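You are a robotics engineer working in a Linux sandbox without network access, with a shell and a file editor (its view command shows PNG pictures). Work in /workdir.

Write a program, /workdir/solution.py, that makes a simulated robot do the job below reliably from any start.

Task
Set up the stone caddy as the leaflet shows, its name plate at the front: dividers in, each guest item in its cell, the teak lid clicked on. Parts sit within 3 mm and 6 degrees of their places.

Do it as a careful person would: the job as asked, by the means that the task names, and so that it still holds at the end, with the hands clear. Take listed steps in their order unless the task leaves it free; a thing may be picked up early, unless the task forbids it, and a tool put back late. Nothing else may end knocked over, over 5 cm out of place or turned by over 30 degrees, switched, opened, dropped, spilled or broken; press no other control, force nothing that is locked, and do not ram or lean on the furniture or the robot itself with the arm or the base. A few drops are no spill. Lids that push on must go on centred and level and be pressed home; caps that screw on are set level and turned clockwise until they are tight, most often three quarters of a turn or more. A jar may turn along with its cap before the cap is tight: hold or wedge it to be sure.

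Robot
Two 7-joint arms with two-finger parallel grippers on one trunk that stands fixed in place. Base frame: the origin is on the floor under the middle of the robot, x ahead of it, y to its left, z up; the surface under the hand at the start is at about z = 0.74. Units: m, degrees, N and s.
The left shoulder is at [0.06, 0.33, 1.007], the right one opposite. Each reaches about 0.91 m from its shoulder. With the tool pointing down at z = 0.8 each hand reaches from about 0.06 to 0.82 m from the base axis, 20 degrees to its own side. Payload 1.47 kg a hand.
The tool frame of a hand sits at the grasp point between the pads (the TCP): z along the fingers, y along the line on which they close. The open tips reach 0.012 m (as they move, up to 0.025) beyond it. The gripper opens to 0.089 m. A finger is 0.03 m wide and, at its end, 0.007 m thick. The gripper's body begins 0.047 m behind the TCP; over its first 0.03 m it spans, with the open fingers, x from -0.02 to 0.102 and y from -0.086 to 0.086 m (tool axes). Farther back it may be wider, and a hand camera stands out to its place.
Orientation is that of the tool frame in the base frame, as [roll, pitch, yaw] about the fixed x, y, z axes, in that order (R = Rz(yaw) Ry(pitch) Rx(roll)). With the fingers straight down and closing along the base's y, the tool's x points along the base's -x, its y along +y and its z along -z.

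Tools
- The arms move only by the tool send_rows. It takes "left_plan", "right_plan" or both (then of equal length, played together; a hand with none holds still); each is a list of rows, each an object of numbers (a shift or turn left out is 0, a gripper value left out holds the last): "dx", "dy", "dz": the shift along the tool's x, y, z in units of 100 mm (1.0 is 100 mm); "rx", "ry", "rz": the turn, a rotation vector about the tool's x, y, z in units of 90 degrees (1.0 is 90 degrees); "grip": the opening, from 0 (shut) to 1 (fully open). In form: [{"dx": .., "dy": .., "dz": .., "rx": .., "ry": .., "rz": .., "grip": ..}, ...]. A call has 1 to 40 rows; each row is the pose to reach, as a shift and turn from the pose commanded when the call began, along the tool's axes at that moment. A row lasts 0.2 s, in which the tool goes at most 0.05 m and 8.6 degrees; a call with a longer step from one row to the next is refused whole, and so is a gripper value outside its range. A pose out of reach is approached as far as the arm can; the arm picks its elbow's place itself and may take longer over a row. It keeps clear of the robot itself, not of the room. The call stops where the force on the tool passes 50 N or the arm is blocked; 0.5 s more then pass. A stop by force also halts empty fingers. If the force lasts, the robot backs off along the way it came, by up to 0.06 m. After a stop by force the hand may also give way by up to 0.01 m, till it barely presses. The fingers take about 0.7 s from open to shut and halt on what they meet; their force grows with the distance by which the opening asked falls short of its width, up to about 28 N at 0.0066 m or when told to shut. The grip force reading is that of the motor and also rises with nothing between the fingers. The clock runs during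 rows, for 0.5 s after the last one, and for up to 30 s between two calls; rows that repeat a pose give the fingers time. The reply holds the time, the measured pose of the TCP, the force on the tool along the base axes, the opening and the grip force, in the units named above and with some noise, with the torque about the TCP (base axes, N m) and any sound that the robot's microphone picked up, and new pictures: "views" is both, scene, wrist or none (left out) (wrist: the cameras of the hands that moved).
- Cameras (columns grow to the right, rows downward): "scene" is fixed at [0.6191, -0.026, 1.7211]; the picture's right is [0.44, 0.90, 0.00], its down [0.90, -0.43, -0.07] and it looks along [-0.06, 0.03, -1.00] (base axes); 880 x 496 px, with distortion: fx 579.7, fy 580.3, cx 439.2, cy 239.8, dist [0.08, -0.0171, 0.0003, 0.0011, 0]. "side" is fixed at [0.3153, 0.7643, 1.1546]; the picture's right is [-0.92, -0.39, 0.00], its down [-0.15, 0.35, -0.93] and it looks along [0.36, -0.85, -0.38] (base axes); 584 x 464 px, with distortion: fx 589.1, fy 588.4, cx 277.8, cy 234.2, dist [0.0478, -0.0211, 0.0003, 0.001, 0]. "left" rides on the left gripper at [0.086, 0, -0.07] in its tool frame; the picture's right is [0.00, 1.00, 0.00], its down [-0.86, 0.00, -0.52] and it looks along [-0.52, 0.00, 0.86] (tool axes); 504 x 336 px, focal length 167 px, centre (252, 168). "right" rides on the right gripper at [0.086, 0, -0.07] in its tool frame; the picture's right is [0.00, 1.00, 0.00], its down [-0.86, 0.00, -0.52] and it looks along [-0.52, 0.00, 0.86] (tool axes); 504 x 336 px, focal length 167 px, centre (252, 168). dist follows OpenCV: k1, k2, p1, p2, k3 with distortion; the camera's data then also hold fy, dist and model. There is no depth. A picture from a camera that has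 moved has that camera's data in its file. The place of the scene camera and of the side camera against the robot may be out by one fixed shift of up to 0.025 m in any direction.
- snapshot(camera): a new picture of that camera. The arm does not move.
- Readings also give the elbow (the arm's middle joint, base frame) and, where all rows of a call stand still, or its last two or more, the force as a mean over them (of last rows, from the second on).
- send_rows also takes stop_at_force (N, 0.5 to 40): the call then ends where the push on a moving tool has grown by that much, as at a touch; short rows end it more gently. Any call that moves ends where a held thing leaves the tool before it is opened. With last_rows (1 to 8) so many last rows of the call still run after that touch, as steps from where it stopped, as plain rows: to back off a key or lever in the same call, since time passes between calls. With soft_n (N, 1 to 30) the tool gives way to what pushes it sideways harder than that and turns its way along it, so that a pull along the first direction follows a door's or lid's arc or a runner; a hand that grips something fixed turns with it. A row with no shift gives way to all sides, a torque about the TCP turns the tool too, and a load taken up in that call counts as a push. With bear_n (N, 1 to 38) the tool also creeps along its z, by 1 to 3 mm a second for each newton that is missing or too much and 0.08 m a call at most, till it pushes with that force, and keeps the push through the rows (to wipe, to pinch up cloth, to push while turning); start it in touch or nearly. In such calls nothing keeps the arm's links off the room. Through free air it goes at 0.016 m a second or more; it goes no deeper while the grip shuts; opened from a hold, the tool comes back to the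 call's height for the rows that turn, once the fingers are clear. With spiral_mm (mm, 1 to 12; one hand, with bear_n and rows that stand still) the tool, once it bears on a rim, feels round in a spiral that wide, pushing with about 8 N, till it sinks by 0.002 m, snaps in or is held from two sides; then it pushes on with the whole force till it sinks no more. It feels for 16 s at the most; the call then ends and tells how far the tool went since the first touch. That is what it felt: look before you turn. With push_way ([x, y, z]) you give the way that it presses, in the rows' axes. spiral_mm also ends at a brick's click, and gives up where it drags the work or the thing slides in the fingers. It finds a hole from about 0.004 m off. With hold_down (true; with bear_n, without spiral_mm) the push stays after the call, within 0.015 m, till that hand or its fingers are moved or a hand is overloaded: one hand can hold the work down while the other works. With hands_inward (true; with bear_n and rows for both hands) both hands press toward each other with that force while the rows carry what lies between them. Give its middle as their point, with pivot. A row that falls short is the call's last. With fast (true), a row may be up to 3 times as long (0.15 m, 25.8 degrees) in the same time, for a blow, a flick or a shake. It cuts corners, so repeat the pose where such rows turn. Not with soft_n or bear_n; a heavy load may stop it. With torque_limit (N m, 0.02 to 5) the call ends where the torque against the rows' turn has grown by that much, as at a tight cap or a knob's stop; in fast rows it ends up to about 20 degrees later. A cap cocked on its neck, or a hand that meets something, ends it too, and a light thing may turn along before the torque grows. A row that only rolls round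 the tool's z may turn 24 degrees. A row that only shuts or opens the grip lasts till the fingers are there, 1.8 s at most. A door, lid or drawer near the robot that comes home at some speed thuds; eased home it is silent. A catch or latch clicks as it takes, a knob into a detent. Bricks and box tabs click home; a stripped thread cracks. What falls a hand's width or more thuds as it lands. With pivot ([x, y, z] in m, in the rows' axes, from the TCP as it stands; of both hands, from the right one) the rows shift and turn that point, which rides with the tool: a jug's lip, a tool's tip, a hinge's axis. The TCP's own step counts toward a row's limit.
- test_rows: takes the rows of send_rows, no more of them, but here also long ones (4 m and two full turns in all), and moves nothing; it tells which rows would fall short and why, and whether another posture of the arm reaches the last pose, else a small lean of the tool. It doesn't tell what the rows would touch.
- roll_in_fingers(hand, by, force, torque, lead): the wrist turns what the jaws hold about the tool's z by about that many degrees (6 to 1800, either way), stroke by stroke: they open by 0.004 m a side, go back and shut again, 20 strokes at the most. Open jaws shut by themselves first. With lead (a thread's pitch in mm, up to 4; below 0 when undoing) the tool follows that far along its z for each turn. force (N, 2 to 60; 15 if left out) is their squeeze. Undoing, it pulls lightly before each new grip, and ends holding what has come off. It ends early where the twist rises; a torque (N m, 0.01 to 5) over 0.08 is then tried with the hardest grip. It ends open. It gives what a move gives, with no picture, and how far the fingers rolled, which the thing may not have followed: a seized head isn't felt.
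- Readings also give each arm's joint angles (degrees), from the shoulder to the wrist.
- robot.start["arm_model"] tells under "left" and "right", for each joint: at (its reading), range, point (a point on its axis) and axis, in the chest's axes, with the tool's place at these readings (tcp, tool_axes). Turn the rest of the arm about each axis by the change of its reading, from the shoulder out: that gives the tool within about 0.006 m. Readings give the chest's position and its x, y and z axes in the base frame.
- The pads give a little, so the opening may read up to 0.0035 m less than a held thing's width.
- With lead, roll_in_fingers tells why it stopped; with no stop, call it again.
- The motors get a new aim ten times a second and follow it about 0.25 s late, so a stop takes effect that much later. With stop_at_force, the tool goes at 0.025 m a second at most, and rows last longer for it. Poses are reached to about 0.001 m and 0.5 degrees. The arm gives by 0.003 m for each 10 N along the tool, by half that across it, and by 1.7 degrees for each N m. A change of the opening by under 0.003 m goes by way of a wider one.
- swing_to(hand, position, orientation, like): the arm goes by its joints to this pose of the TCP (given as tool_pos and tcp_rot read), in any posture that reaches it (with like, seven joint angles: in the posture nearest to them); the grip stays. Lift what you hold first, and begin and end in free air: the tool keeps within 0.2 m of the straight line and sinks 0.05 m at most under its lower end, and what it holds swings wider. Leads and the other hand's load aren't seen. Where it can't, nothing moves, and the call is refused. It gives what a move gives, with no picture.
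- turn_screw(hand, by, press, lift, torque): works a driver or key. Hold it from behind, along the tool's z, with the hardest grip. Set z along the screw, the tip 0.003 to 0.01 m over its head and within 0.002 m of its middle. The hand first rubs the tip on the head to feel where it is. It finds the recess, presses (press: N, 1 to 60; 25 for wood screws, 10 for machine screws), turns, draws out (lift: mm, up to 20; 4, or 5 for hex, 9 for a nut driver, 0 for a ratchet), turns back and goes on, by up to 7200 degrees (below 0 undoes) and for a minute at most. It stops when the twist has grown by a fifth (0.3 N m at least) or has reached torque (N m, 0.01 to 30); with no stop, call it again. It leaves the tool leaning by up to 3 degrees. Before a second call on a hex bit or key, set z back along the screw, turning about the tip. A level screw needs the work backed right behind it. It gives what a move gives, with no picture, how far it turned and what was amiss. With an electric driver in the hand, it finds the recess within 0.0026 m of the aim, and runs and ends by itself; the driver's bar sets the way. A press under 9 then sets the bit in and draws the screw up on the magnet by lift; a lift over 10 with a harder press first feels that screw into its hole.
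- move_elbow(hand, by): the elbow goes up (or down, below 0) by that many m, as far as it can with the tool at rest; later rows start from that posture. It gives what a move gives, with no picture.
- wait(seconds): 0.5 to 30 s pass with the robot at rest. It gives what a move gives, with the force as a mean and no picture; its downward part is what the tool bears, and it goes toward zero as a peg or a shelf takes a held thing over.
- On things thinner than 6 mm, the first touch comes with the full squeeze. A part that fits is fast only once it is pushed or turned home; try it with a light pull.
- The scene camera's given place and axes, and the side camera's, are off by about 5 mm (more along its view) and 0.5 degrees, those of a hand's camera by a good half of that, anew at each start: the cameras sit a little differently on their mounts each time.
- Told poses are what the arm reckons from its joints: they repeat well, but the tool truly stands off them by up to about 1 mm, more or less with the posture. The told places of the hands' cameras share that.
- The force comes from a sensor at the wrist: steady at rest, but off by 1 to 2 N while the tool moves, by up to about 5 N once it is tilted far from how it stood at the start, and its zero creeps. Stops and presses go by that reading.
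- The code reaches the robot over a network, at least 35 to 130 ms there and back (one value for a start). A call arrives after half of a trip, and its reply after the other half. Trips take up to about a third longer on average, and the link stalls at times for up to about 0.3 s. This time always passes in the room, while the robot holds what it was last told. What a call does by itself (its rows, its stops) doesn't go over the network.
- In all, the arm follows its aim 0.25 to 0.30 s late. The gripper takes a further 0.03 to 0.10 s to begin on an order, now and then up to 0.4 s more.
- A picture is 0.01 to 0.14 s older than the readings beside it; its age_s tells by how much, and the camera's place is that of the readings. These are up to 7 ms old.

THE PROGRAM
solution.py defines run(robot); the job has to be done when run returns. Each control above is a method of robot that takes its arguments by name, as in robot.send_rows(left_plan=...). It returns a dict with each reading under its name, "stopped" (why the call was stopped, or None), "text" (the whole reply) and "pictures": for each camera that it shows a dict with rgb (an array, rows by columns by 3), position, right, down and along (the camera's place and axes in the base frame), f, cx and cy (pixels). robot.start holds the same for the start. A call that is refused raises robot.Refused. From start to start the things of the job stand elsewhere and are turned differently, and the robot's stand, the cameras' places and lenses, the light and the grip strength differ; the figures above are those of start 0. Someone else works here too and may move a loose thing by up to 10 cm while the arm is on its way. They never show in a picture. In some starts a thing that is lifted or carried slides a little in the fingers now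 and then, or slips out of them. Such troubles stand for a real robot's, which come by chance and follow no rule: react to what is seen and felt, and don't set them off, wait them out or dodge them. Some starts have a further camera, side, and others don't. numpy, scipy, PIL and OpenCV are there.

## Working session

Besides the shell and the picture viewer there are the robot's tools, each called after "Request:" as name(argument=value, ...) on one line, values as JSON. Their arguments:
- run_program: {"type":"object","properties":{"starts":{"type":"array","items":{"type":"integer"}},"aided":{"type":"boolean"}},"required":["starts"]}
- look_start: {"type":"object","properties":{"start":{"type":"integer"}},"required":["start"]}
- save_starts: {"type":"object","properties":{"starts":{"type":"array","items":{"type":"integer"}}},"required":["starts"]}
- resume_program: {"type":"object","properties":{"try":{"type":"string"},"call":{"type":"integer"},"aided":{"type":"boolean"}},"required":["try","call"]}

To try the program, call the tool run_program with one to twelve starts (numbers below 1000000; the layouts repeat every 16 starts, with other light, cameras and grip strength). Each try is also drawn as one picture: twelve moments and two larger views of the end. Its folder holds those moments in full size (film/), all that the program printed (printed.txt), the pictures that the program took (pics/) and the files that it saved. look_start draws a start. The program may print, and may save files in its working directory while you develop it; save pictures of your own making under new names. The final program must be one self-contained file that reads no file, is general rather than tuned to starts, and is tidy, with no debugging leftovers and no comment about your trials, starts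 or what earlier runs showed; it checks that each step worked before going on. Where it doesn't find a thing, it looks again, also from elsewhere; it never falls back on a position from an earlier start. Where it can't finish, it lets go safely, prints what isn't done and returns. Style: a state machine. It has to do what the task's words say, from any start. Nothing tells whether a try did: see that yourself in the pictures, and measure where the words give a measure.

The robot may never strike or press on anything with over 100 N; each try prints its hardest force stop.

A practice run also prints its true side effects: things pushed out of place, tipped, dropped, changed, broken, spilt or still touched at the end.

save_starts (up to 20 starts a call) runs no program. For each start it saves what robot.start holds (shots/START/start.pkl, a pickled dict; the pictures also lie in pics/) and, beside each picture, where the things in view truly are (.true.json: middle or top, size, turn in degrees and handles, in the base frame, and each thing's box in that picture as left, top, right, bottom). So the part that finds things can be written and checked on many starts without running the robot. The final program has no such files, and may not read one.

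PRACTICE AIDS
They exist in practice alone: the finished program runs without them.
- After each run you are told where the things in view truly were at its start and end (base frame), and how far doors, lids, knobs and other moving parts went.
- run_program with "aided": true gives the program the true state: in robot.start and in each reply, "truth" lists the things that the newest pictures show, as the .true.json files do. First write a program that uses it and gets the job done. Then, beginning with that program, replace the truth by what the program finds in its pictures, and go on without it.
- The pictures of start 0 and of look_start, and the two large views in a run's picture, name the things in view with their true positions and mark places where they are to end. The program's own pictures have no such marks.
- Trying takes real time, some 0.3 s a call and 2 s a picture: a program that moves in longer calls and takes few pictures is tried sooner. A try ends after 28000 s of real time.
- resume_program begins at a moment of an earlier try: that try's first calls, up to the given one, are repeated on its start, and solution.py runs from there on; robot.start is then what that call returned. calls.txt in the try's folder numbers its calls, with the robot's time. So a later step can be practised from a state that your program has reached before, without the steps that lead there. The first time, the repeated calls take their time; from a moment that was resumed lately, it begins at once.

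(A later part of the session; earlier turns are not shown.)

```bash
cd /workdir; ls; ls src dev; wc -l src/*; ls runs | tail -20; cat dev/e_lid2.py; ls runs/027_start22 runs/027_start22/views runs/027_start25/views
```

```text
dev
pics
runs
shots
solution.py
src
start0
dev:
build.sh
cal1.py
cal2.py
cal3.py
col.py
common.py
dbg.py
drop.py
e1.py
e2.py
e3.py
e4.py
e5.py
e6.py
e7.py
e8.py
e_lid1.py
e_lid2.py
e_x.py
ed.py
lib.py
m2.py
mini.py
montage.py
out
show.sh
src_v1
src_v2
src_v3
src_v4
t1.py
t10.py
t11.py
t12.py
t13.py
t14.py
t15.py
t16.py
t17.py
t18.py
t19.py
t2.py
t20.py
t3.py
t4.py
t5.py
t6.py
t7.py
t8.py
t9.py
tort.py

src:
a_head.py
b_geometry.py
b_gripper.py
c_parts.py
d_vision.py
e_search.py
f_world.py
g_arms.py
h_planning.py
i_job.py
    24 src/a_head.py
   206 src/b_geometry.py
    71 src/b_gripper.py
   226 src/c_parts.py
   238 src/d_vision.py
   170 src/e_search.py
   318 src/f_world.py
   133 src/g_arms.py
   300 src/h_planning.py
   467 src/i_job.py
  2153 total
021_start5
021_start6
021_start7
021_start8
022_start7
023_start7
024_start10
024_start11
024_start12
024_start9
025_start11
025_start13
025_start14
025_start15
026_start16
026_start18
026_start22
026_start25
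027_start22
027_start25

def _choose(self):
    w = self.world; lid = self.part = w.lid
    self.hand = hand = self.nearest(lid.middle)
    if not hand.calibrated: return self.calibrate
    if lid.fell_near is not None: return self.examine
    if _STEP[0]:
        for yaw in (0, 90, 180): self.view_from(hand, lid.middle + (0, 0, 0.04), hand.azimuth(lid.pose) + yaw - 90)
        return self.give_up
    _STEP[0] = 1
    self.take([g for g in lid.grasps if 44 < g.slant < 46])
    hand.follow([shift(z=0.16) @ hand.aim])
    spot = plan_spot(w, hand, lid, lid.head, self.hands, [])
    options = []
    for yaw in range(0, 360, 15):
        for tilt in (130, -130):
            tool = standing(*spot[:2, 3], TABLE + 0.075, yaw) @ turn('y', tilt) @ inverse(hand.hold)
            if tool[2, 2] < 0 and hand.reaches(tool): options.append((hand.stretch(tool) + abs(hand.roll(tool)) / 1000, len(options), tool))
    tool = min(options)[2]
    self.travel(hand, shift(z=0.08) @ tool)
    hand.follow([shift(z=max(0, TABLE + 0.01 - apply(tool, gripper_points(0.05))[:, 2].min())) @ tool])
    hand.grip(0.05)
    hand.follow([shift(z=0.12) @ hand.aim])
    raise Setback('dropped')
_STEP = [0]
Job.choose = _choose
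Job.MOST_ATTEMPTS = 4
runs/027_start22:
calls.txt
film
film.png
fits
log.txt
pics
printed.txt
solution.py
views

runs/027_start22/views:
005.pkl
009.pkl
011.pkl
014.pkl
017.pkl
019.pkl
021.pkl
023.pkl
025.pkl
028.pkl
043.pkl
046.pkl
048.pkl
050.pkl
053.pkl
055.pkl
057.pkl

runs/027_start25/views:
005.pkl
008.pkl
010.pkl
013.pkl
017.pkl
019.pkl
021.pkl
023.pkl
026.pkl
029.pkl
044.pkl
048.pkl
050.pkl
052.pkl
055.pkl
057.pkl
059.pkl
```

```bash
cd /workdir; cat src/a_head.py src/b_geometry.py src/b_gripper.py src/c_parts.py
```

```text
"""Sets up the amenity caddy as its leaflet shows.

The caddy is slid to a place within reach, its name plate toward the robot. Then the long
divider, the two short ones, the three bottles, the two boxes and the jar go in, and the teak
lid is clicked onto the jar. A state machine drives the work; each step is checked by sight
and touch before the next begins.

Things are found by their colours in the fixed camera, and measured by fitting the edges of
their shapes in the hand cameras. Units: metres, degrees and newtons, in the base frame.
A pose is a 4 x 4 matrix. A thing's own frame stands on the middle of its foot, z up.
"""
import collections
import contextlib
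import functools
import itertools

import cv2
import numpy as np
from scipy.spatial.transform import Rotation



class Setback(Exception):
    """A step didn't work out."""

# ---------------------------------------------------------------------------------------------
# Geometry
# ---------------------------------------------------------------------------------------------

def wrap(angle, period=360.0):
    return (angle + period / 2) % period - period / 2


def shift(x=0.0, y=0.0, z=0.0):
    pose = np.eye(4)
    pose[:3, 3] = x, y, z
    return pose


def turn(axis, angle):
    pose = np.eye(4)
    i, j = {'x': (1, 2), 'y': (2, 0), 'z': (0, 1)}[axis]
    c, s = np.cos(np.radians(angle)), np.sin(np.radians(angle))
    pose[i, i], pose[i, j], pose[j, i], pose[j, j] = c, -s, s, c
    return pose


def standing(x, y, z, yaw=0.0):
    return shift(x, y, z) @ turn('z', yaw)


def twist(vector):
    """The pose for a shift and a rotation vector (radians)."""
    pose = shift(*vector[:3])
    pose[:3, :3] = Rotation.from_rotvec(vector[3:]).as_matrix()
    return pose


def untwist(pose):
    return np.r_[pose[:3, 3], Rotation.from_matrix(pose[:3, :3]).as_rotvec()]


def inverse(pose):
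    out = np.eye(4)
    out[:3, :3] = pose[:3, :3].T
    out[:3, 3] = -pose[:3, :3].T @ pose[:3, 3]
    return out


def apply(pose, points):
    return np.asarray(points) @ pose[:3, :3].T + pose[:3, 3]


def bearing(vector):
    return np.degrees(np.arctan2(vector[1], vector[0]))


def yaw_of(pose):
    return bearing(pose[:, 0])


def lean_of(pose):
    """The angle between the pose's z and straight up."""
    return np.degrees(np.arccos(np.clip(pose[2, 2], -1, 1)))


def length(vector):
    return float(np.linalg.norm(vector))


def unit(vectors):
    return vectors / np.maximum(np.linalg.norm(vectors, axis=-1, keepdims=True), 1e-12)


class Block:
    """A box along the axes of its thing."""

    def __init__(self, x, y, z):
        self.low, self.high = np.sort([x, y, z], axis=1).T
        self.corners = np.array(list(itertools.product(*zip(self.low, self.high))))

    def distance(self, points):
        out = np.maximum(self.low - points, points - self.high)
        return np.linalg.norm(np.maximum(out, 0), axis=-1) + np.minimum(out.max(-1), 0)

    def skin(self, step):
        lines = [np.linspace(a, b, int(np.ceil((b - a) / step)) + 1)
                 for a, b in zip(self.low, self.high)]
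        points = np.stack(np.meshgrid(*lines), axis=-1).reshape(-1, 3)
        return points[self.distance(points) > -1e-9]

    def crosses(self, starts, ways, grow):
        """Which of the stretches from starts to starts + ways pass through it."""
        ways = np.where(np.abs(ways) < 1e-12, 1e-12, ways)
        a, b = (self.low - grow - starts) / ways, (self.high + grow - starts) / ways
        return np.maximum(np.minimum(a, b).max(-1), 0) < np.minimum(np.maximum(a, b).min(-1), 1)


class Drum:
    """A cylinder round the z axis of its thing."""

    def __init__(self, radius, foot, top):
        self.radius, self.foot, self.top = radius, foot, top
        around = np.linspace(0, 2 * np.pi, 20, endpoint=False)
        self.corners = np.array([(radius * np.cos(a), radius * np.sin(a), z)
                                 for z in (foot, top) for a in around])

    def distance(self, points):
        across = np.hypot(points[..., 0], points[..., 1]) - self.radius
        along = np.maximum(self.foot - points[..., 2], points[..., 2] - self.top)
        return (np.hypot(np.maximum(across, 0), np.maximum(along, 0))
                + np.minimum(np.maximum(across, along), 0))

    def skin(self, step):
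        heights = np.linspace(self.foot, self.top, int(np.ceil((self.top - self.foot) / step)) + 1)
        return np.vstack([self.corners[:20] * (1, 1, 0) + (0, 0, z) for z in heights])

    def crosses(self, starts, ways, grow):
        a = np.maximum((ways[:, :2] ** 2).sum(1), 1e-14)
        b = (starts[:, :2] * ways[:, :2]).sum(1)
        square = b * b - a * ((starts[:, :2] ** 2).sum(1) - (self.radius + grow) ** 2)
        root = np.sqrt(np.maximum(square, 0))
        rise = np.where(np.abs(ways[:, 2]) < 1e-12, 1e-12, ways[:, 2])
        c, d = (self.foot - grow - starts[:, 2]) / rise, (self.top + grow - starts[:, 2]) / rise
        enter = np.maximum(np.maximum((-b - root) / a, np.minimum(c, d)), 0)
        leave = np.minimum(np.minimum((-b + root) / a, np.maximum(c, d)), 1)
        return (square > 0) & (enter < leave)


class Shape:
    """Convex solids, and the edges by which a camera can measure them."""

    STEP = 0.002

    def __init__(self, *solids):
        self.solids = list(solids)
        self.corners = np.vstack([solid.corners for solid in solids])
        ends = np.cumsum([0] + [len(solid.corners) for solid in solids])
        self.spans = [slice(a, b) for a, b in zip(ends, ends[1:])]      # each solid's corners
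        self.low, self.high = self.corners.min(0), self.corners.max(0)
        self.middle = (self.low + self.high) / 2
        self.skin = np.vstack([solid.skin(0.012) for solid in solids])
        self.limbs = []
        self.wire = np.zeros((0, 4, 3))     # point, tangent and the normals of the two faces

    def add_line(self, start, end, first, second, gaps=()):
        start, end = np.array(start, float), np.array(end, float)
        size = length(end - start)
        along = np.linspace(0.0012, size - 0.0012, max(2, round(size / self.STEP)))
        for gap in gaps:
            along = along[np.abs(along - size / 2 - gap) > 0.005]
        way = (end - start) / size
        self.wire = np.vstack([self.wire, [(start + way * s, way, first, second) for s in along]])
        return self

    def add_block_edges(self, block, gaps=None):
        """All twelve edges; gaps tells, by the side's z (1 or -1), where notches cut along x."""
        axes, ends = np.eye(3), {-1: block.low, 1: block.high}
        for way, (j, k) in enumerate(((2, 1), (2, 0), (0, 1))):
            for side_j, side_k in itertools.product((-1, 1), repeat=2):
                start = block.low.copy()
                start[j], start[k] = ends[side_j][j], ends[side_k][k]
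                end = start.copy()
                end[way] = block.high[way]
                cuts = (gaps or {}).get(side_j, ()) if way == 0 else ()
                self.add_line(start, end, axes[j] * side_j, axes[k] * side_k, cuts)
        return self

    def add_ring(self, radius, z, facing):
        around = np.linspace(0, 2 * np.pi, round(2 * np.pi * radius / self.STEP), endpoint=False)
        out = np.c_[np.cos(around), np.sin(around), 0 * around]
        ring = [(o * radius + (0, 0, z), (-o[1], o[0], 0), (0, 0, facing), o) for o in out]
        self.wire = np.vstack([self.wire, ring])
        return self

    def add_limbs(self, *drums):
        self.limbs += drums
        return self

    def distance(self, points):
        return np.min([solid.distance(points) for solid in self.solids], axis=0)

    def crosses(self, starts, ways, grow=0.0):
        return np.any([solid.crosses(starts, ways, grow) for solid in self.solids], axis=0)

    def edges(self, eye):
        """The edge points that show from eye, with tangents, the way off the thing, and
        whether each lies on its outline."""
        points, tangents, first, second = self.wire.transpose(1, 0, 2)
        sight = unit(eye - points)
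        a, b = (first * sight).sum(1), (second * sight).sum(1)
        sliver = ((a > 0) & (a < 0.06)) | ((b > 0) & (b < 0.06))
        shown = ((a > 0) | (b > 0)) & ~sliver
        crease = (a > 0) & (b > 0)
        outward = np.where(crease[:, None], second - first, first + second)
        parts = [(points[shown], tangents[shown], outward[shown], crease[shown])]
        for drum in self.limbs:
            if np.hypot(*eye[:2]) > drum.radius * 1.2:
                spread = np.arccos(drum.radius / np.hypot(*eye[:2]))
                z = np.arange(drum.foot + 0.002, drum.top - 0.001, self.STEP)[:, None] * (0, 0, 1)
                for angle in np.arctan2(eye[1], eye[0]) + np.array([-spread, spread]):
                    out = np.array([np.cos(angle), np.sin(angle), 0])
                    parts.append((z + out * drum.radius, 0 * z + (0, 0, 1), 0 * z + out,
                                  np.zeros(len(z), bool)))
        points, tangents, outward, crease = (np.concatenate(part) for part in zip(*parts))
        outside = points + np.where(crease[:, None], 0, unit(outward) * 0.0008)
        free = ~self.crosses(outside + unit(eye - points) * 0.001, eye - points)
        outline = ~crease & ~self.crosses(outside, points - eye)
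        return points[free], tangents[free], outward[free], outline[free]



# ---------------------------------------------------------------------------------------------
# The gripper
# ---------------------------------------------------------------------------------------------

DOWN = turn('x', 180)
FULL_GAP = 0.0889
CAMERA_MOUNT = (0.086, 0.0, -0.07)


def tip_reach(gap):
    """How far the finger tips reach beyond the TCP; they swing forward as they shut."""
    return np.sqrt(0.055 ** 2 - (gap / 2 - 0.009) ** 2) - 0.0299


def finger_blocks(gap):
    tip, blocks = tip_reach(gap), []
    for s in (-1, 1):
        inner = s * gap / 2
        blocks += [Block((-0.016, 0.016), (inner, inner + s * 0.007), (tip - 0.040, tip)),
                   Block((-0.016, 0.016), (inner, inner + s * 0.013), (tip - 0.045, tip - 0.017)),
                   Block((-0.020, 0.020), (inner, inner + s * 0.020), (tip - 0.056, tip - 0.037)),
                   Block((-0.020, 0.020), (inner, inner + s * 0.036), (tip - 0.075, tip - 0.050)),
                   Block((-0.020, 0.020), (s * 0.01, inner + s * 0.042), (-0.09, tip - 0.066))]
    return blocks


def bulk_solids():
    """The gripper's body, its camera and the wrist."""
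    return [Block((-0.022, 0.022), (-0.05, 0.05), (-0.08, -0.047)),
            Block((0.02, 0.106), (-0.025, 0.025), (-0.16, -0.058)),
            Drum(0.045, -0.16, -0.075), Drum(0.06, -0.32, -0.16)]


@functools.lru_cache(maxsize=200)
def gripper_points(gap):
    """Points on the skin of the whole gripper, closer together on the fingers."""
    blocks = finger_blocks(gap)
    return np.vstack([block.skin(0.008) for block in blocks[:4] + blocks[5:9]]
                     + [solid.skin(0.02) for solid in blocks[4::5] + bulk_solids()])


def tips_of(tool, gap):
    return tool @ shift(z=tip_reach(gap))


class Grasp:
    """A way to hold a part: where on it the finger tips are, its width there, and how the tool
    is turned, all in the part's frame. A gentle grasp squeezes with about 10 N, which dents no
    carton. By a grasp that stands, the part can be stood on the table."""

    def __init__(self, tips, width, gentle=False, way=DOWN):
        self.tips, self.width, self.gentle = np.array(tips, float), width, gentle
        self.shut = max(width - (0.0032 if gentle else 0.008), 0)
        self.pose = shift(*tips) @ way @ shift(z=-tip_reach(width))
        self.slant = lean_of(way @ DOWN)
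        self.stands = self.slant < 50

    def slanted(self, slant):
        """The same, with the tool leaning from the part's axis and the fingers above its foot."""
        way, lean = DOWN @ turn('y', slant), abs(np.sin(np.radians(slant)))
        tips = self.tips + way[:3, 2] * 0.005 * lean
        lacking = 0.002 + 0.016 * lean - tips[2]
        if lacking > 0:
            tips += way[:3, 0] * lacking / way[2, 0]
        return Grasp(tips, self.width, self.gentle, way)

    def holds(self, gap):
        """Whether fingers that were told to shut on the part have it, by the gap that is left."""
        return (self.shut + self.width) / 2 < gap < self.width + 0.004

# ---------------------------------------------------------------------------------------------
# The parts
# ---------------------------------------------------------------------------------------------

TABLE = 0.74
RIM, FLOOR, PITCH = 0.040, 0.014, 0.045     # the caddy's rim, its floor and its cells' spacing
CADDY_HALF, WALL = np.array([0.077, 0.0545]), 0.012
STAND_FLOOR, STAND_TOP, DIVIDER_HEIGHT = 0.006, 0.017, 0.040

# Colours as log(red / green), log(blue / green), measured against the table in the same picture:
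# that of grey things, and from there each hue's range of directions and its least strength.
GREY = np.array([0.12, -0.095])
HUES = {'teal': (163, 215, 0.30), 'blue': (115, 158, 0.33), 'purple': (45, 100, 0.20),
        'pink': (-18, 35, 0.14), 'wood': (-63, -28, 0.13), 'yellow': (-95, -65, 0.28)}


def caddy_shape():
    """The name plate is on the side toward -y."""
    (a, b), (c, d) = CADDY_HALF, CADDY_HALF - WALL
    shape = Shape(Block((-a, a), (-b, b), (0, FLOOR)),
                  *(Block((-a, a), (s * d, s * b), (0, RIM)) for s in (-1, 1)),
                  *(Block((s * c, s * a), (-b, b), (0, RIM)) for s in (-1, 1)))
    up = (0, 0, 1)
    for s in (-1, 1):
        shape.add_line((-a, s * b, RIM), (a, s * b, RIM), up, (0, s, 0))
        shape.add_line((s * a, -b, RIM), (s * a, b, RIM), up, (s, 0, 0))
        shape.add_line((-c, s * d, RIM), (c, s * d, RIM), up, (0, -s, 0), (-PITCH / 2, PITCH / 2))
        shape.add_line((s * c, -d, RIM), (s * c, d, RIM), up, (-s, 0, 0), (0,))
    return shape


def leaflet_shape():
    """The board, in a frame that leans with it: x along its foot, z up its face."""
    half, height = 0.2115, 0.303
    shape = Shape(Block((-half, half), (0, 0.005), (0, height)))
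    shape.add_line((-half, 0, 0), (half, 0, 0), (0, -1, 0), (0, 0, -1))
    for s in (-1, 1):
        shape.add_line((s * half, 0, 0), (s * half, 0, 0.2), (0, -1, 0), (s, 0, 0))
    return shape


def stand_shape():
    """The dividers' stand: a plate with three pairs of rails along x."""
    rails = [Block((-0.036, 0.036), (y - 0.007, y + 0.007), (0, STAND_TOP)) for y in (-0.045, 0, 0.045)]
    return Shape(Block((-0.04, 0.04), (-0.065, 0.065), (0, STAND_FLOOR)), *rails)


def carton_shape():
    block = Block((-0.0184, 0.0184), (-0.0184, 0.0184), (0, 0.058))
    return Shape(block).add_block_edges(block)


def bottle_shape():
    body, cap = Drum(0.018, 0, 0.068), Drum(0.0125, 0.079, 0.092)
    shape = Shape(body, Drum(0.014, 0.068, 0.075), Drum(0.010, 0.075, 0.079), cap)
    shape.add_ring(0.0175, 0, -1).add_ring(0.0125, 0.079, -1).add_ring(0.012, 0.092, 1)
    return shape.add_limbs(body, cap)


def jar_shape():
    body = Drum(0.018, 0, 0.0465)
    shape = Shape(body, Drum(0.014, 0.0465, 0.0535)).add_ring(0.0175, 0, -1)
    return shape.add_ring(0.018, 0.0465, 1).add_ring(0.0135, 0.0535, 1).add_limbs(body)


def lid_shape():
    drum = Drum(0.018, 0, 0.014)
    return Shape(drum).add_ring(0.0178, 0, -1).add_ring(0.0178, 0.014, 1).add_limbs(drum)


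class Thing:
    """Something on the table.

    colours: its main colour, then others that it shows; contents: those of what may be in it.
    rests: the ways it can lie on the table, by name and the usual one first, each as its pose
    over a spot and the turn after which it looks the same (0 if round). Where it lies in none of
    them, on or against something, its rest is 'astray'.
    """

    def __init__(self, name, shape, colours, rests, contents=()):
        self.name, self.shape, self.rests = name, shape, rests
        self.colours, self.contents = colours, contents
        self.top, self.period = shape.high[2], rests['upright'][1]
        self.pose, self.rest = None, next(iter(rests))

    @property
    def middle(self):
        return apply(self.pose, self.shape.middle)


class Part(Thing):
    """Something that goes into the caddy.

    home: its pose there. entry: how far above that it first meets something. grasps: the ways to
    hold it; the first, its head, is the one by which it goes in. marks: what tells its top from
    its foot where its outline doesn't; each has points, the way that they face, and a step that
    leads from them to plain surface on either side.
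    """

    def __init__(self, name, shape, colours, rests, home, entry, grasps, marks=()):
        super().__init__(name, shape, colours, rests)
        self.home, self.entry, self.marks = home, entry, marks
        self.grasps, self.head = grasps, grasps[0]
        self.is_divider = 'racked' in rests
        self.placed = self.held = False
        self.fell_near = None       # where it may have fallen, till that has been looked into
        self.looked = []            # the spots at which it has been sought in vain since
        self.in_doubt = False       # whether it may be the other way up
        self.tried = []             # the poses of the finger tips that have failed to take it

    def lose(self, place):
        """Notes that it has got away near this place."""
        self.pose, self.fell_near, self.looked = None, np.array(place), []
        self.placed = self.held = False

    def forget(self):
        """Notes that it is no longer where it was. If it lay astray, it will be close by."""
        if self.rest == 'astray':
            self.lose(self.middle)
        self.pose = None

    def has_failed(self, tips):
        return any(length((tips - other)[:3, 3]) < 0.007 and abs(tips[:3, 1] @ other[:3, 1]) > 0.95
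                   for other in self.tried)

    def turned_over(self, pose):
        return pose @ shift(z=self.top) @ turn('y', 180)

    def spins(self):
        """The turns about its own axis after which it is as it was."""
        return [turn('z', angle) for angle in range(0, 360, self.period or 15)]


def make_caddy():
    return Thing('caddy', caddy_shape(), ('grey',), {'upright': (np.eye(4), 180)}, (*HUES, 'dark'))


def make_leaflet():
    colours = ('grey', 'dark', *HUES)
    return Thing('leaflet', leaflet_shape(), colours, {'upright': (turn('x', -30), 360)})


def make_stand():
    return Thing('stand', stand_shape(), ('dark',), {'upright': (np.eye(4), 180)})


def on_its_side(shape):
    return shift(0, shape.high[2] / 2, shape.high[1]) @ turn('x', 90)


def divider_grasps(size):
    """By the faces, at either end and from all round; and, for where it lies flat, from edge to
    edge at one end."""
    half = DIVIDER_HEIGHT / 2
    by_faces = [Grasp((-end * (size / 2 - half), 0, half), 0.005, way=DOWN @ turn('y', end * slant))
                for slant in (0, 15, 30, 45, 68, 90, 112, 135, 158, 180) for end in (-1, 1)]
    by_edges = [Grasp((size / 2 - inset, -0.0017 * face, half), DIVIDER_HEIGHT,
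                      way=turn('z', -slant * face) @ turn('x', 90 * face) @ turn('z', spin))
                for inset, slant in ((0.015, 0), (-0.002, 0), (0.008, 25))
                for face in (-1, 1) for spin in (0, 180)]
    return by_faces + by_edges


def make_divider(name, size, notches, edge, home, entry, off_middle):
    """The notches are in its upper edge (1) or its lower one (-1)."""
    block = Block((-size / 2, size / 2), (-0.0025, 0.0025), (0, DIVIDER_HEIGHT))
    shape, half = Shape(block).add_block_edges(block, {edge: notches}), DIVIDER_HEIGHT / 2
    rests = {'racked': (shift(z=STAND_FLOOR), 180), 'upright': (np.eye(4), 180),
             'fallen': (on_its_side(shape), 180)}
    grasps = [Grasp((off_middle, 0, 0.021), 0.005)] + divider_grasps(size)
    slots = [(x, 0.0015, half + edge * z) for x in notches for z in (0.004, 0.008, 0.012, 0.016)]
    marks = [[apply(turn('z', side), item) for item in (slots, (0, 1, 0), (0.008, 0, 0))]
             for side in (0, 180)]
    return Part(name, shape, ('wood',), rests, home, entry, grasps, marks)


def item_grasps(head, waist):
    slants = (0, 15, -15, 30, -30, 45, -45, 90, -90, 135, -135)
    return [head] + [waist.slanted(slant) for slant in slants]


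def make_item(name, shape, colours, period, column, row, head, waist, marks=()):
    """An item that is short enough can also be taken from end to end."""
    rests = {'upright': (np.eye(4), period), 'fallen': (on_its_side(shape), 180 if period else 360)}
    home, size = shift(column * PITCH, row * PITCH / 2, FLOOR), shape.high[2]
    grasps = item_grasps(head, waist)
    if size < FULL_GAP - 0.024:
        grasps += [Grasp((0, 0.004, size / 2), size, waist.gentle, turn('x', -90) @ turn('z', spin))
                   for spin in (0, 180)]
    return Part(name, shape, colours, rests, home, DIVIDER_HEIGHT, grasps, marks)


def make_bottle(name, colour, column):
    return make_item(name, bottle_shape(), (colour, 'grey', 'dark'), 0, column, 1,
                     Grasp((0, 0, 0.080), 0.025), Grasp((0, 0, 0.042), 0.036))


def make_carton(name, colour, column):
    """Its marks are the line of print under its top."""
    line = [(0.0184, y, z) for y in np.linspace(-0.011, 0.011, 9) for z in (0.047, 0.048, 0.049)]
    marks = [[apply(turn('z', side), item) for item in (line, (1, 0, 0), (0, 0, 0.0055))]
             for side in range(0, 360, 90)]
    return make_item(name, carton_shape(), (colour,), 90, column, -1,
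                     Grasp((0, 0, 0.042), 0.0368, True), Grasp((0, 0, 0.026), 0.0368, True), marks)


def make_parts():
    """The parts in the leaflet's order. The back row is toward +y. A short divider is held
    beside its middle, where it crosses the long one."""
    crossings = (-PITCH / 2, PITCH / 2)
    shorts = [make_divider(which + ' short divider', 0.092, (0,), -1, standing(x, 0, FLOOR, 90),
                           DIVIDER_HEIGHT, -PITCH / 2)
              for which, x in zip(('first', 'second'), crossings)]
    lid_grasps = item_grasps(Grasp((0, 0, 0.004), 0.036), Grasp((0, 0, 0.006), 0.036))
    return [make_divider('long divider', 0.137, crossings, 1, shift(z=FLOOR), RIM - FLOOR, 0),
            *shorts,
            make_bottle('shampoo', 'yellow', -1),
            make_bottle('body lotion', 'pink', 0),
            make_bottle('shower gel', 'teal', 1),
            make_carton('bath salts', 'purple', -1),
            make_carton('shower cap', 'blue', 1),
            make_item('cotton jar', jar_shape(), ('grey',), 0, 0, -1,
                      Grasp((0, 0, 0.0475), 0.0287), Grasp((0, 0, 0.022), 0.036)),
            Part('teak lid', lid_shape(), ('wood',), {'upright': (np.eye(4), 0)},
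                 shift(z=0.0465), 0.007, lid_grasps)]
```

```bash
cd /workdir; cat src/d_vision.py src/e_search.py
```

```text
# ---------------------------------------------------------------------------------------------
# Vision
# ---------------------------------------------------------------------------------------------

def paint(mask, pixels):
    hull = cv2.convexHull(np.round(np.clip(pixels, -4e3, 4e3) * 8).astype(np.int32))
    cv2.fillConvexPoly(mask, hull, 1, shift=3)


def disc(radius):
    return cv2.getStructuringElement(cv2.MORPH_ELLIPSE, (2 * radius + 1, 2 * radius + 1))


class View:
    """A picture, sorted by colour, with the camera that took it."""

    def __init__(self, camera, picture, fixes, tool=None, gap=None):
        self.camera, self.fixes, self.tool, self.gap = camera, fixes, tool, gap
        self.told = shift(*(picture['position'] if tool is None else apply(tool, CAMERA_MOUNT)))
        axes = np.column_stack([picture[key] for key in ('right', 'down', 'along')])
        self.told[:3, :3] = Rotation.from_matrix(axes).as_matrix()
        self.focal = np.array([picture['f'], picture.get('fy', picture['f'])])
        self.centre = np.array([picture['cx'], picture['cy']]) - 0.5
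        self.dist = np.asarray(picture.get('dist', np.zeros(5)), float)
        self.rgb = np.asarray(picture['rgb'], np.float32)
        self.size = self.rgb.shape[:2]
        self.sort_colours()
        self.covered = self.own_hand() if tool is not None else np.zeros(self.size, bool)

    @property
    def pose(self):
        return self.told @ twist(self.fixes[self.camera])

    def sort_colours(self):
        logs = np.log(cv2.GaussianBlur(self.rgb, (0, 0), 0.8) + 4)
        sample = logs[::3, ::3].reshape(-1, 3)
        sample = sample[sample[:, 1] > np.log(60)]
        blueness = sample[:, 2] - sample[:, 0]
        counts, steps = np.histogram(blueness, 90, (-0.3, 0.6))
        counts = np.convolve(counts, np.hanning(9), 'same')
        peaks = (counts >= np.roll(counts, 1)) & (counts >= np.roll(counts, -1))
        bluest = steps[np.flatnonzero(peaks & (counts > 0.15 * counts.max()))[-1]]
        table = sample[np.abs(blueness - bluest) < 0.04]
        self.light = logs[..., 1] - np.median(table[:, 1])
        tint = (logs[..., ::2] - logs[..., 1:2]) - np.median(table[:, ::2] - table[:, 1:2], axis=0)
        self.tint = tint - GREY.astype(np.float32)
        strength = np.linalg.norm(self.tint, axis=2)
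        hue = np.degrees(np.arctan2(self.tint[..., 1], self.tint[..., 0]))
        self.masks = {name: ((hue - low) % 360 < high - low) & (strength > least)
                      for name, (low, high, least) in HUES.items()}
        coloured = np.any(list(self.masks.values()), axis=0)
        self.faint = {name: ((hue - low + 12) % 360 < high - low + 24) & (strength > 0.4 * least)
                      for name, (low, high, least) in HUES.items() if name != 'blue'}
        self.masks['table'] = ~coloured & (np.linalg.norm(tint, axis=2) < strength)
        plain = ~coloured & ~self.masks['table']
        self.masks['grey'] = plain & (self.light > -0.62)
        self.masks['dark'] = ~coloured & (self.light < -0.62)

    def own_hand(self):
        """The pixels that the camera's own gripper may cover."""
        mask = np.zeros(self.size, np.uint8)
        mask[290:] = 1
        for block in finger_blocks(self.gap):
            paint(mask, self.project(apply(self.tool, block.corners)))
        return cv2.dilate(mask, disc(2)) > 0

    def project(self, points, pose=None):
        seen = apply(inverse(self.pose if pose is None else pose), points)
        flat = seen[..., :2] / np.maximum(seen[..., 2:], 0.005)
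        if self.dist.any():
            k1, k2, p1, p2, k3 = self.dist
            x, y = flat[..., 0], flat[..., 1]
            r = np.minimum(x * x + y * y, 2.0)
            gain = 1 + r * (k1 + r * (k2 + r * k3))
            flat = np.stack([x * gain + 2 * p1 * x * y + p2 * (r + 2 * x * x),
                             y * gain + 2 * p2 * x * y + p1 * (r + 2 * y * y)], axis=-1)
        return flat * self.focal + self.centre

    def onto_level(self, pixels, z):
        """Where the rays of these pixels meet the height z."""
        flat = ((np.reshape(pixels, (-1, 1, 2)) - self.centre) / self.focal).astype(float)
        flat = cv2.undistortPoints(flat, np.eye(3), self.dist)[:, 0]
        pose = self.pose
        rays = np.c_[flat, np.ones(len(flat))] @ pose[:3, :3].T
        return pose[:3, 3] + rays * ((z - pose[2, 3]) / np.minimum(rays[:, 2], -1e-3))[:, None]

    def silhouette(self, shape, pose, grow=0, above=0.0):
        """The pixels that the shape covers, or as much of it as lies above a height: a mask, and
        the window of the picture that it fills."""
        corners = apply(pose, shape.corners)
        pixels = self.project(np.maximum(corners, (-np.inf, -np.inf, above)))
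        low = np.clip(pixels.min(0) - grow - 1, 0, np.array(self.size[::-1]) - 1).astype(int)
        high = np.clip(pixels.max(0) + grow + 2, low + 1, self.size[::-1]).astype(int)
        mask = np.zeros((high - low)[::-1], np.uint8)
        for solid in shape.spans:
            if corners[solid, 2].max() > above:
                paint(mask, pixels[solid] - low)
        if grow:
            mask = cv2.dilate(mask, disc(grow))
        return mask > 0, np.s_[low[1]:high[1], low[0]:high[0]]

    def inside(self, pixels, margin=3):
        return np.all((pixels > margin) & (pixels < np.array(self.size[::-1]) - 1 - margin), axis=-1)

    def open_to(self, pixels):
        """Which of the pixels are in the picture, and not covered by the camera's own gripper."""
        return self.inside(pixels) & (self.sample(self.covered, pixels[None])[0] < 0.1)

    def sample(self, image, pixels):
        flat = pixels.reshape(len(pixels), -1, 2).astype(np.float32)
        out = cv2.remap(image.astype(np.float32, copy=False), flat, None, cv2.INTER_LINEAR,
                        borderMode=cv2.BORDER_REPLICATE)
        return out.reshape(pixels.shape[:-1] + image.shape[2:])


def find_edges(view, shape, pose, colours, hiders, reach):
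    """Seeks each visible edge point of the shape within reach pixels of where it should show.

    Returns the points (in the thing's frame), the pixels where they were found, the edges'
    normals there, which of them lie on the outline, and the number of points that were sought.
    """
    camera = view.pose
    points, tangents, outward, outline = shape.edges(apply(inverse(pose), camera[:3, 3]))
    placed = apply(pose, points)
    pixels = view.project(placed, camera)
    along = view.project(apply(pose, points + tangents * 0.001), camera) - pixels
    keep = view.inside(pixels) & (np.linalg.norm(along, axis=1) > 0.12 * view.focal[0] * 0.001
                                  / np.linalg.norm(placed - camera[:3, 3], axis=1))
    for other, its_pose in hiders:
        local = inverse(its_pose)
        starts = apply(local, placed)
        keep &= ~other.crosses(starts, apply(local, camera[:3, 3]) - starts, 0.0015)
    if keep.any():
        keep[keep] = view.sample(view.covered, pixels[keep, None])[:, 0] < 0.1
    if not keep.any():
        return np.zeros((0, 3)), np.zeros((0, 2)), np.zeros((0, 2)), np.zeros(0), 0
    points, outward, outline, pixels = points[keep], outward[keep], outline[keep], pixels[keep]
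    along = unit(along[keep])
    normals = np.c_[-along[:, 1], along[:, 0]]
    off = view.project(apply(pose, points + outward * 0.001), camera) - pixels
    normals *= np.where((normals * off).sum(1) < 0, -1, 1)[:, None]

    steps = np.arange(-reach - 2, reach + 2.01, 0.5)
    grid = (pixels[:, None, None] + normals[:, None, None] * steps[:, None, None]
            + along[:, None, None] * np.array([-1.0, 0.0, 1.0])[:, None])
    profile = view.sample(view.rgb, grid).mean(2)
    slope = (profile[:, 5:-3] - profile[:, 3:-5])
    strength = np.linalg.norm(slope, axis=2)
    own = np.any([view.faint.get(c, view.masks[c]) for c in colours], axis=0)
    if colours[0] == 'grey':
        own = view.masks['grey']
    own = view.sample(own, grid).mean(2)
    inner, outer = own[:, :-8], own[:, 8:]
    gate = inner * np.where(outline[:, None], 1 - 0.75 * outer, 1.0)
    if colours[0] == 'grey':
        gate = gate * np.where(slope.sum(2) < 0, 1.0, 0.4 * (1 - outer))
    peak = (strength >= np.roll(strength, 1, 1)) & (strength >= np.roll(strength, -1, 1))
    peak[:, [0, -1]] = False
    score = peak * gate * np.sqrt(strength) * np.exp(-0.5 * (steps[4:-4] / reach) ** 2)
    best, rows = np.clip(score.argmax(1), 1, score.shape[1] - 2), np.arange(len(score))
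    before, at, after = (strength[rows, best + i] for i in (-1, 0, 1))
    where = steps[4:-4][best] + 0.25 * (before - after) / np.minimum(before - 2 * at + after, -1e-6)
    found = (score[rows, best] > 1.0) & (at > 7)
    pixels = pixels + normals * where[:, None]
    return points[found], pixels[found], normals[found], outline[found], len(points)


class Estimate:
    """A thing's pose as a fit may change it: by a twist about pivot, of the given spread
    (metres and degrees). With in_hand, pose and pivot count from the tool of each view.
    A seventh unknown takes up the pixels by which blur makes the thing look thicker."""

    def __init__(self, shape, colours, pose, spread, pivot=None, in_hand=False):
        self.shape, self.colours, self.in_hand = shape, colours, in_hand
        self.start = pose
        self.pivot = shift(*apply(pose, shape.middle)) if pivot is None else pivot
        self.spread = np.r_[spread[:3], np.radians(spread[3:]), 0.4] + 1e-7
        self.change = np.zeros(7)
        self.matched = self.sought = 0

    @property
    def pose(self):
        return self.pivot @ twist(self.change[:6]) @ inverse(self.pivot) @ self.start

    @property
    def share(self):
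        return self.matched / max(self.sought, 1)

    def frame(self, view):
        return view.tool if self.in_hand else np.eye(4)


def fit(sightings, hiders=(), reaches=(4, 3, 2, 1.5), camera_spread=None):
    """Fits estimates to the edges in views. sightings pairs each view with the estimates that
    it shows. With camera_spread, the mounting error of the views' camera is fitted too."""
    estimates = list(dict.fromkeys(e for _, shown in sightings for e in shown))
    fix = sightings[0][0].fixes[sightings[0][0].camera]
    spreads = np.concatenate([e.spread for e in estimates] + [np.full(6, 1e-7)])
    if camera_spread is not None:
        spreads[-6:] = np.r_[camera_spread[:3], np.radians(camera_spread[3:])]
    for reach in reaches:
        matches = []
        for e in estimates:
            e.sought = 0
        for view, shown in sightings:
            for e in shown:
                others = [(o.shape, o.frame(view) @ o.pose) for o in shown if o is not e]
                *found, sought = find_edges(view, e.shape, e.frame(view) @ e.pose, e.colours,
                                            list(hiders) + others, reach)
                matches.append((view, e, *found))
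                e.sought += sought
        for _ in range(4):
            state = np.concatenate([e.change for e in estimates] + [fix * (camera_spread is not None)])
            normal, pull = np.diag(spreads ** -2.0), -state / spreads ** 2
            for e in estimates:
                e.matched = 0
            for view, e, points, pixels, normals, outline in matches:
                camera, pivot = view.pose, e.frame(view) @ e.pivot
                placed = apply(e.frame(view) @ e.pose, points)
                miss = ((view.project(placed, camera) - pixels) * normals).sum(1) + e.change[6] * outline
                seen, scaled = apply(inverse(camera), placed), normals * view.focal
                slope = np.c_[scaled, -(scaled * seen[:, :2]).sum(1) / seen[:, 2]] / seen[:, 2:]
                local = slope @ camera[:3, :3].T @ pivot[:3, :3]
                lever = apply(inverse(pivot), placed) - e.change[:3]
                rows, i = np.zeros((len(miss), len(spreads))), 7 * estimates.index(e)
                rows[:, i:i + 7] = np.c_[local, np.cross(lever, local), outline]
                rows[:, -6:] = -np.c_[slope, np.cross(seen, slope)]
                weight = 2.0 / (1 + (miss / (0.3 * reach)) ** 2) ** 2
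                normal += rows.T @ (rows * weight[:, None])
                pull -= rows.T @ (weight * miss)
                e.matched += int((np.abs(miss) < 0.8).sum())
            step = np.linalg.solve(normal, pull)
            for i, e in enumerate(estimates):
                e.change = e.change + step[7 * i:7 * i + 7]
            if camera_spread is not None:
                fix += step[-6:]



CELL = 0.003
GROUND = np.stack(np.meshgrid(np.arange(0.2, 1.1, CELL), np.arange(-0.66, 0.66, CELL),
                              indexing='ij'), axis=-1)


def seen_from_above(view, image, z):
    """The image, laid onto the level z as a map over GROUND; 0 outside the picture."""
    points = np.dstack([GROUND, np.full(GROUND.shape[:2], z)])
    pixels = view.project(points)
    ahead = apply(inverse(view.pose), points)[..., 2] > 0.02
    return view.sample(image, pixels) * (view.inside(pixels, 0) & ahead)


def find_leaflet(view, leaflet):
    """The leaflet stands where a band of its width is not table, with table before and beside."""
    board = ~view.masks['table'] & ~view.covered
    board = cv2.blur(board.astype(np.float32), (3, 3))
    half, lie = leaflet.shape.high[0], leaflet.rests['upright'][0]
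    across, up = np.linspace(-half + 0.01, half - 0.01, 14), np.linspace(0.01, 0.09, 5)
    inside = ([(x, 0, 0.01) for x in across], [(s * (half - 0.01), 0, z) for z in up for s in (-1, 1)])
    outside = ([(x, -0.008, -0.008) for x in across], *([(s * (half + 0.012), 0, z) for z in up]
                                                        for s in (-1, 1)))
    spots = GROUND[GROUND[:, 0, 0] > 0.55][::2, ::2].reshape(-1, 2)
    spots = np.c_[spots, np.full(len(spots), TABLE)]
    spots = spots[np.abs(view.sample(cv2.blur(board, (15, 15)), view.project(spots)[None])[0] - 0.5) < 0.4]
    best = 0.0, None
    for yaw in range(-135, -44, 2):
        def cover(points):
            pixels = view.project(spots[None] + apply(turn('z', yaw) @ lie, points)[:, None])
            return view.sample(board, pixels).mean(0)

        scores = np.min([cover(p) for p in inside], 0) - np.mean([cover(p) for p in outside], 0)
        if scores.max() > best[0]:
            best = scores.max(), standing(*spots[scores.argmax()], yaw) @ lie
    return best


class Search:
    """Looks for one thing in one view by its colours. Others are things whose place is known;
    they may hide it with what they have above the level of its foot."""

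    def __init__(self, view, thing, others, level=TABLE):
        self.view, self.thing = view, thing
        self.own = view.masks[thing.colours[0]] & ~view.covered
        self.weights = np.where(self.own, 1.0, -1.0).astype(np.float32)
        for colour in thing.colours[1:] + thing.contents:
            self.weights[view.masks[colour]] = 0.25
        self.blind = view.covered.copy()
        for other in others:
            mask, window = view.silhouette(other.shape, other.pose, 2)
            theirs = np.any([view.masks[colour][window] for colour in other.colours], axis=0)
            self.blind[window] |= mask & (theirs == (self.weights[window] > 0))
            mask, window = view.silhouette(other.shape, other.pose, 2, level)
            self.blind[window] |= mask & (self.weights[window] < 0)
        self.own &= ~self.blind
        self.weights[self.blind] = 0

    def overlap(self, pose):
        mask, window = self.view.silhouette(self.thing.shape, pose)
        return float(self.weights[window][mask].sum())

    def merit(self, pose):
        """Near 1 where the thing's colours fill its outline and don't spill over it; None
        where too little of it would show."""
        wide, window = self.view.silhouette(self.thing.shape, pose, 5)
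        mask = cv2.erode(wide.astype(np.uint8), disc(5)) > 0
        ring = wide & ~(cv2.dilate(mask.astype(np.uint8), disc(1)) > 0) & ~self.blind[window]
        shown = mask & ~self.blind[window]
        framed = self.view.inside(self.view.project(apply(pose, self.thing.shape.corners)))
        if shown.sum() < max(15, 0.25 * mask.sum()) or framed.mean() < 0.4:
            return None
        own = self.own[window]
        filled = (self.weights[window][shown] > 0).mean() * min(1, 4 * own[shown].mean())
        return float(filled - (own[ring].mean() if ring.any() else 0))

    def stencil(self, pose):
        """A filter for the map: the thing's footprint, less a ring round it."""
        corners = apply(pose, self.thing.shape.corners)[:, :2]
        half = int(np.abs(corners).max() / CELL) + 7
        mask = np.zeros((2 * half + 1,) * 2, np.uint8)
        paint(mask, corners[:, ::-1] / CELL + half)
        ring = cv2.dilate(mask, disc(6)) - cv2.dilate(mask, disc(1))
        return (mask / mask.sum() - ring / ring.sum()).astype(np.float32)

    def anywhere(self):
        """The places where the thing may be, each with its merit, its pose and its rest."""
        found = []
        for rest, (lie, period) in self.thing.rests.items():
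            corners = apply(lie, self.thing.shape.corners)
            chart = seen_from_above(self.view, self.own, TABLE + 0.6 * corners[:, 2].max())
            yaws = np.arange(0, min(max(period, 1), 180), 10 if np.ptp(corners) > 0.09 else 22.5)
            replies = np.array([cv2.filter2D(chart, -1, self.stencil(turn('z', yaw) @ lie))
                                for yaw in yaws])
            strongest = replies.max(0)
            for _ in range(3):
                cell = np.unravel_index(strongest.argmax(), strongest.shape)
                if strongest[cell] < max(0.12, 0.5 * replies.max()):
                    break
                strongest[np.linalg.norm(GROUND - GROUND[cell], axis=-1) < 0.03] = 0
                yaw = yaws[replies[(slice(None), *cell)].argmax()]
                for flip in (0, 180) if period == 360 else (0,):
                    pose = climb([self], standing(*GROUND[cell], TABLE, yaw + flip) @ lie, rest)
                    found.append((self.merit(pose) or 0.0, pose, rest))
        return found


def freedom(thing, rest):
    """Which of the three shifts and three turns change the thing's look, as it rests so."""
    if rest == 'astray':
        return np.ones(6, bool)
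    return np.array([1, 1, 0, 0, 0, thing.rests[rest][1]], bool)


def overlap(searches, pose):
    return sum(search.overlap(pose) for search in searches)


def climb(searches, pose, rest):
    """The pose nearby that covers the thing's colours best."""
    thing, stride, best = searches[0].thing, 0.008, overlap(searches, pose)
    while stride > 0.0007:
        middle = shift(*apply(pose, thing.shape.middle))
        sizes = np.repeat((stride, stride / length(thing.shape.high - thing.shape.middle)), 3)
        trials = [middle @ twist(sign * step) @ inverse(middle) @ pose
                  for step in np.diag(sizes)[freedom(thing, rest)] for sign in (1, -1)]
        scores = [overlap(searches, trial) for trial in trials]
        if max(scores) > best:
            best, pose = max(scores), trials[int(np.argmax(scores))]
        else:
            stride /= 2
    return pose


def measure(views, thing, pose, rest, hiders, reaches=(3, 2, 1.5)):
    """Fits the thing to its edges in the views."""
    spread = np.where(freedom(thing, rest), np.repeat((0.004, 4), 3), (0, 0, 0.0003, 0, 0, 0))
    estimate = Estimate(thing.shape, thing.colours, pose, spread)
    fit([(view, [estimate]) for view in views], hiders, reaches)
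    return estimate


def coloured_space(searches, spot):
    """The points near the spot that show the thing's colour in all the views."""
    near = np.arange(-0.09, 0.09, 0.004)
    lines = spot[0] + near, spot[1] + near, TABLE + np.arange(0.002, 0.15, 0.004)
    points = np.stack(np.meshgrid(*lines), axis=-1).reshape(len(near), -1, 3)
    votes = sum(search.view.sample(search.own, search.view.project(points)) for search in searches)
    return points[votes > max(votes.max() - 0.5, 1.5)]


def first_guesses(searches, middle):
    """Poses to start from, with the thing's middle about there, each with its rest: for each way
    in which it may rest, the few that suit its colours best and are unlike each other."""
    thing, shape = searches[0].thing, searches[0].thing.shape
    guesses = {rest: [standing(*middle[:2], TABLE, yaw) @ lie for yaw in range(0, period or 1, 15)]
               for rest, (lie, period) in thing.rests.items()}
    guesses['astray'] = [standing(*middle, yaw) @ turn('x', tilt) @ turn('z', spin)
                         @ shift(*-shape.middle)
                         for yaw in range(0, 360, 20) for tilt in np.arange(0, 181, 22.5)
                         for spin in range(0, thing.period or 1, 30)]
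    for rest, poses in guesses.items():
        kept = []
        for pose in sorted(poses, key=lambda pose: -overlap(searches, pose)):
            if len(kept) < (10 if rest == 'astray' else 4) and all(
                    shape.distance(apply(inverse(other) @ pose, shape.corners)).max() > 0.007
                    for other in kept):
                kept.append(pose)
                yield pose, rest
```

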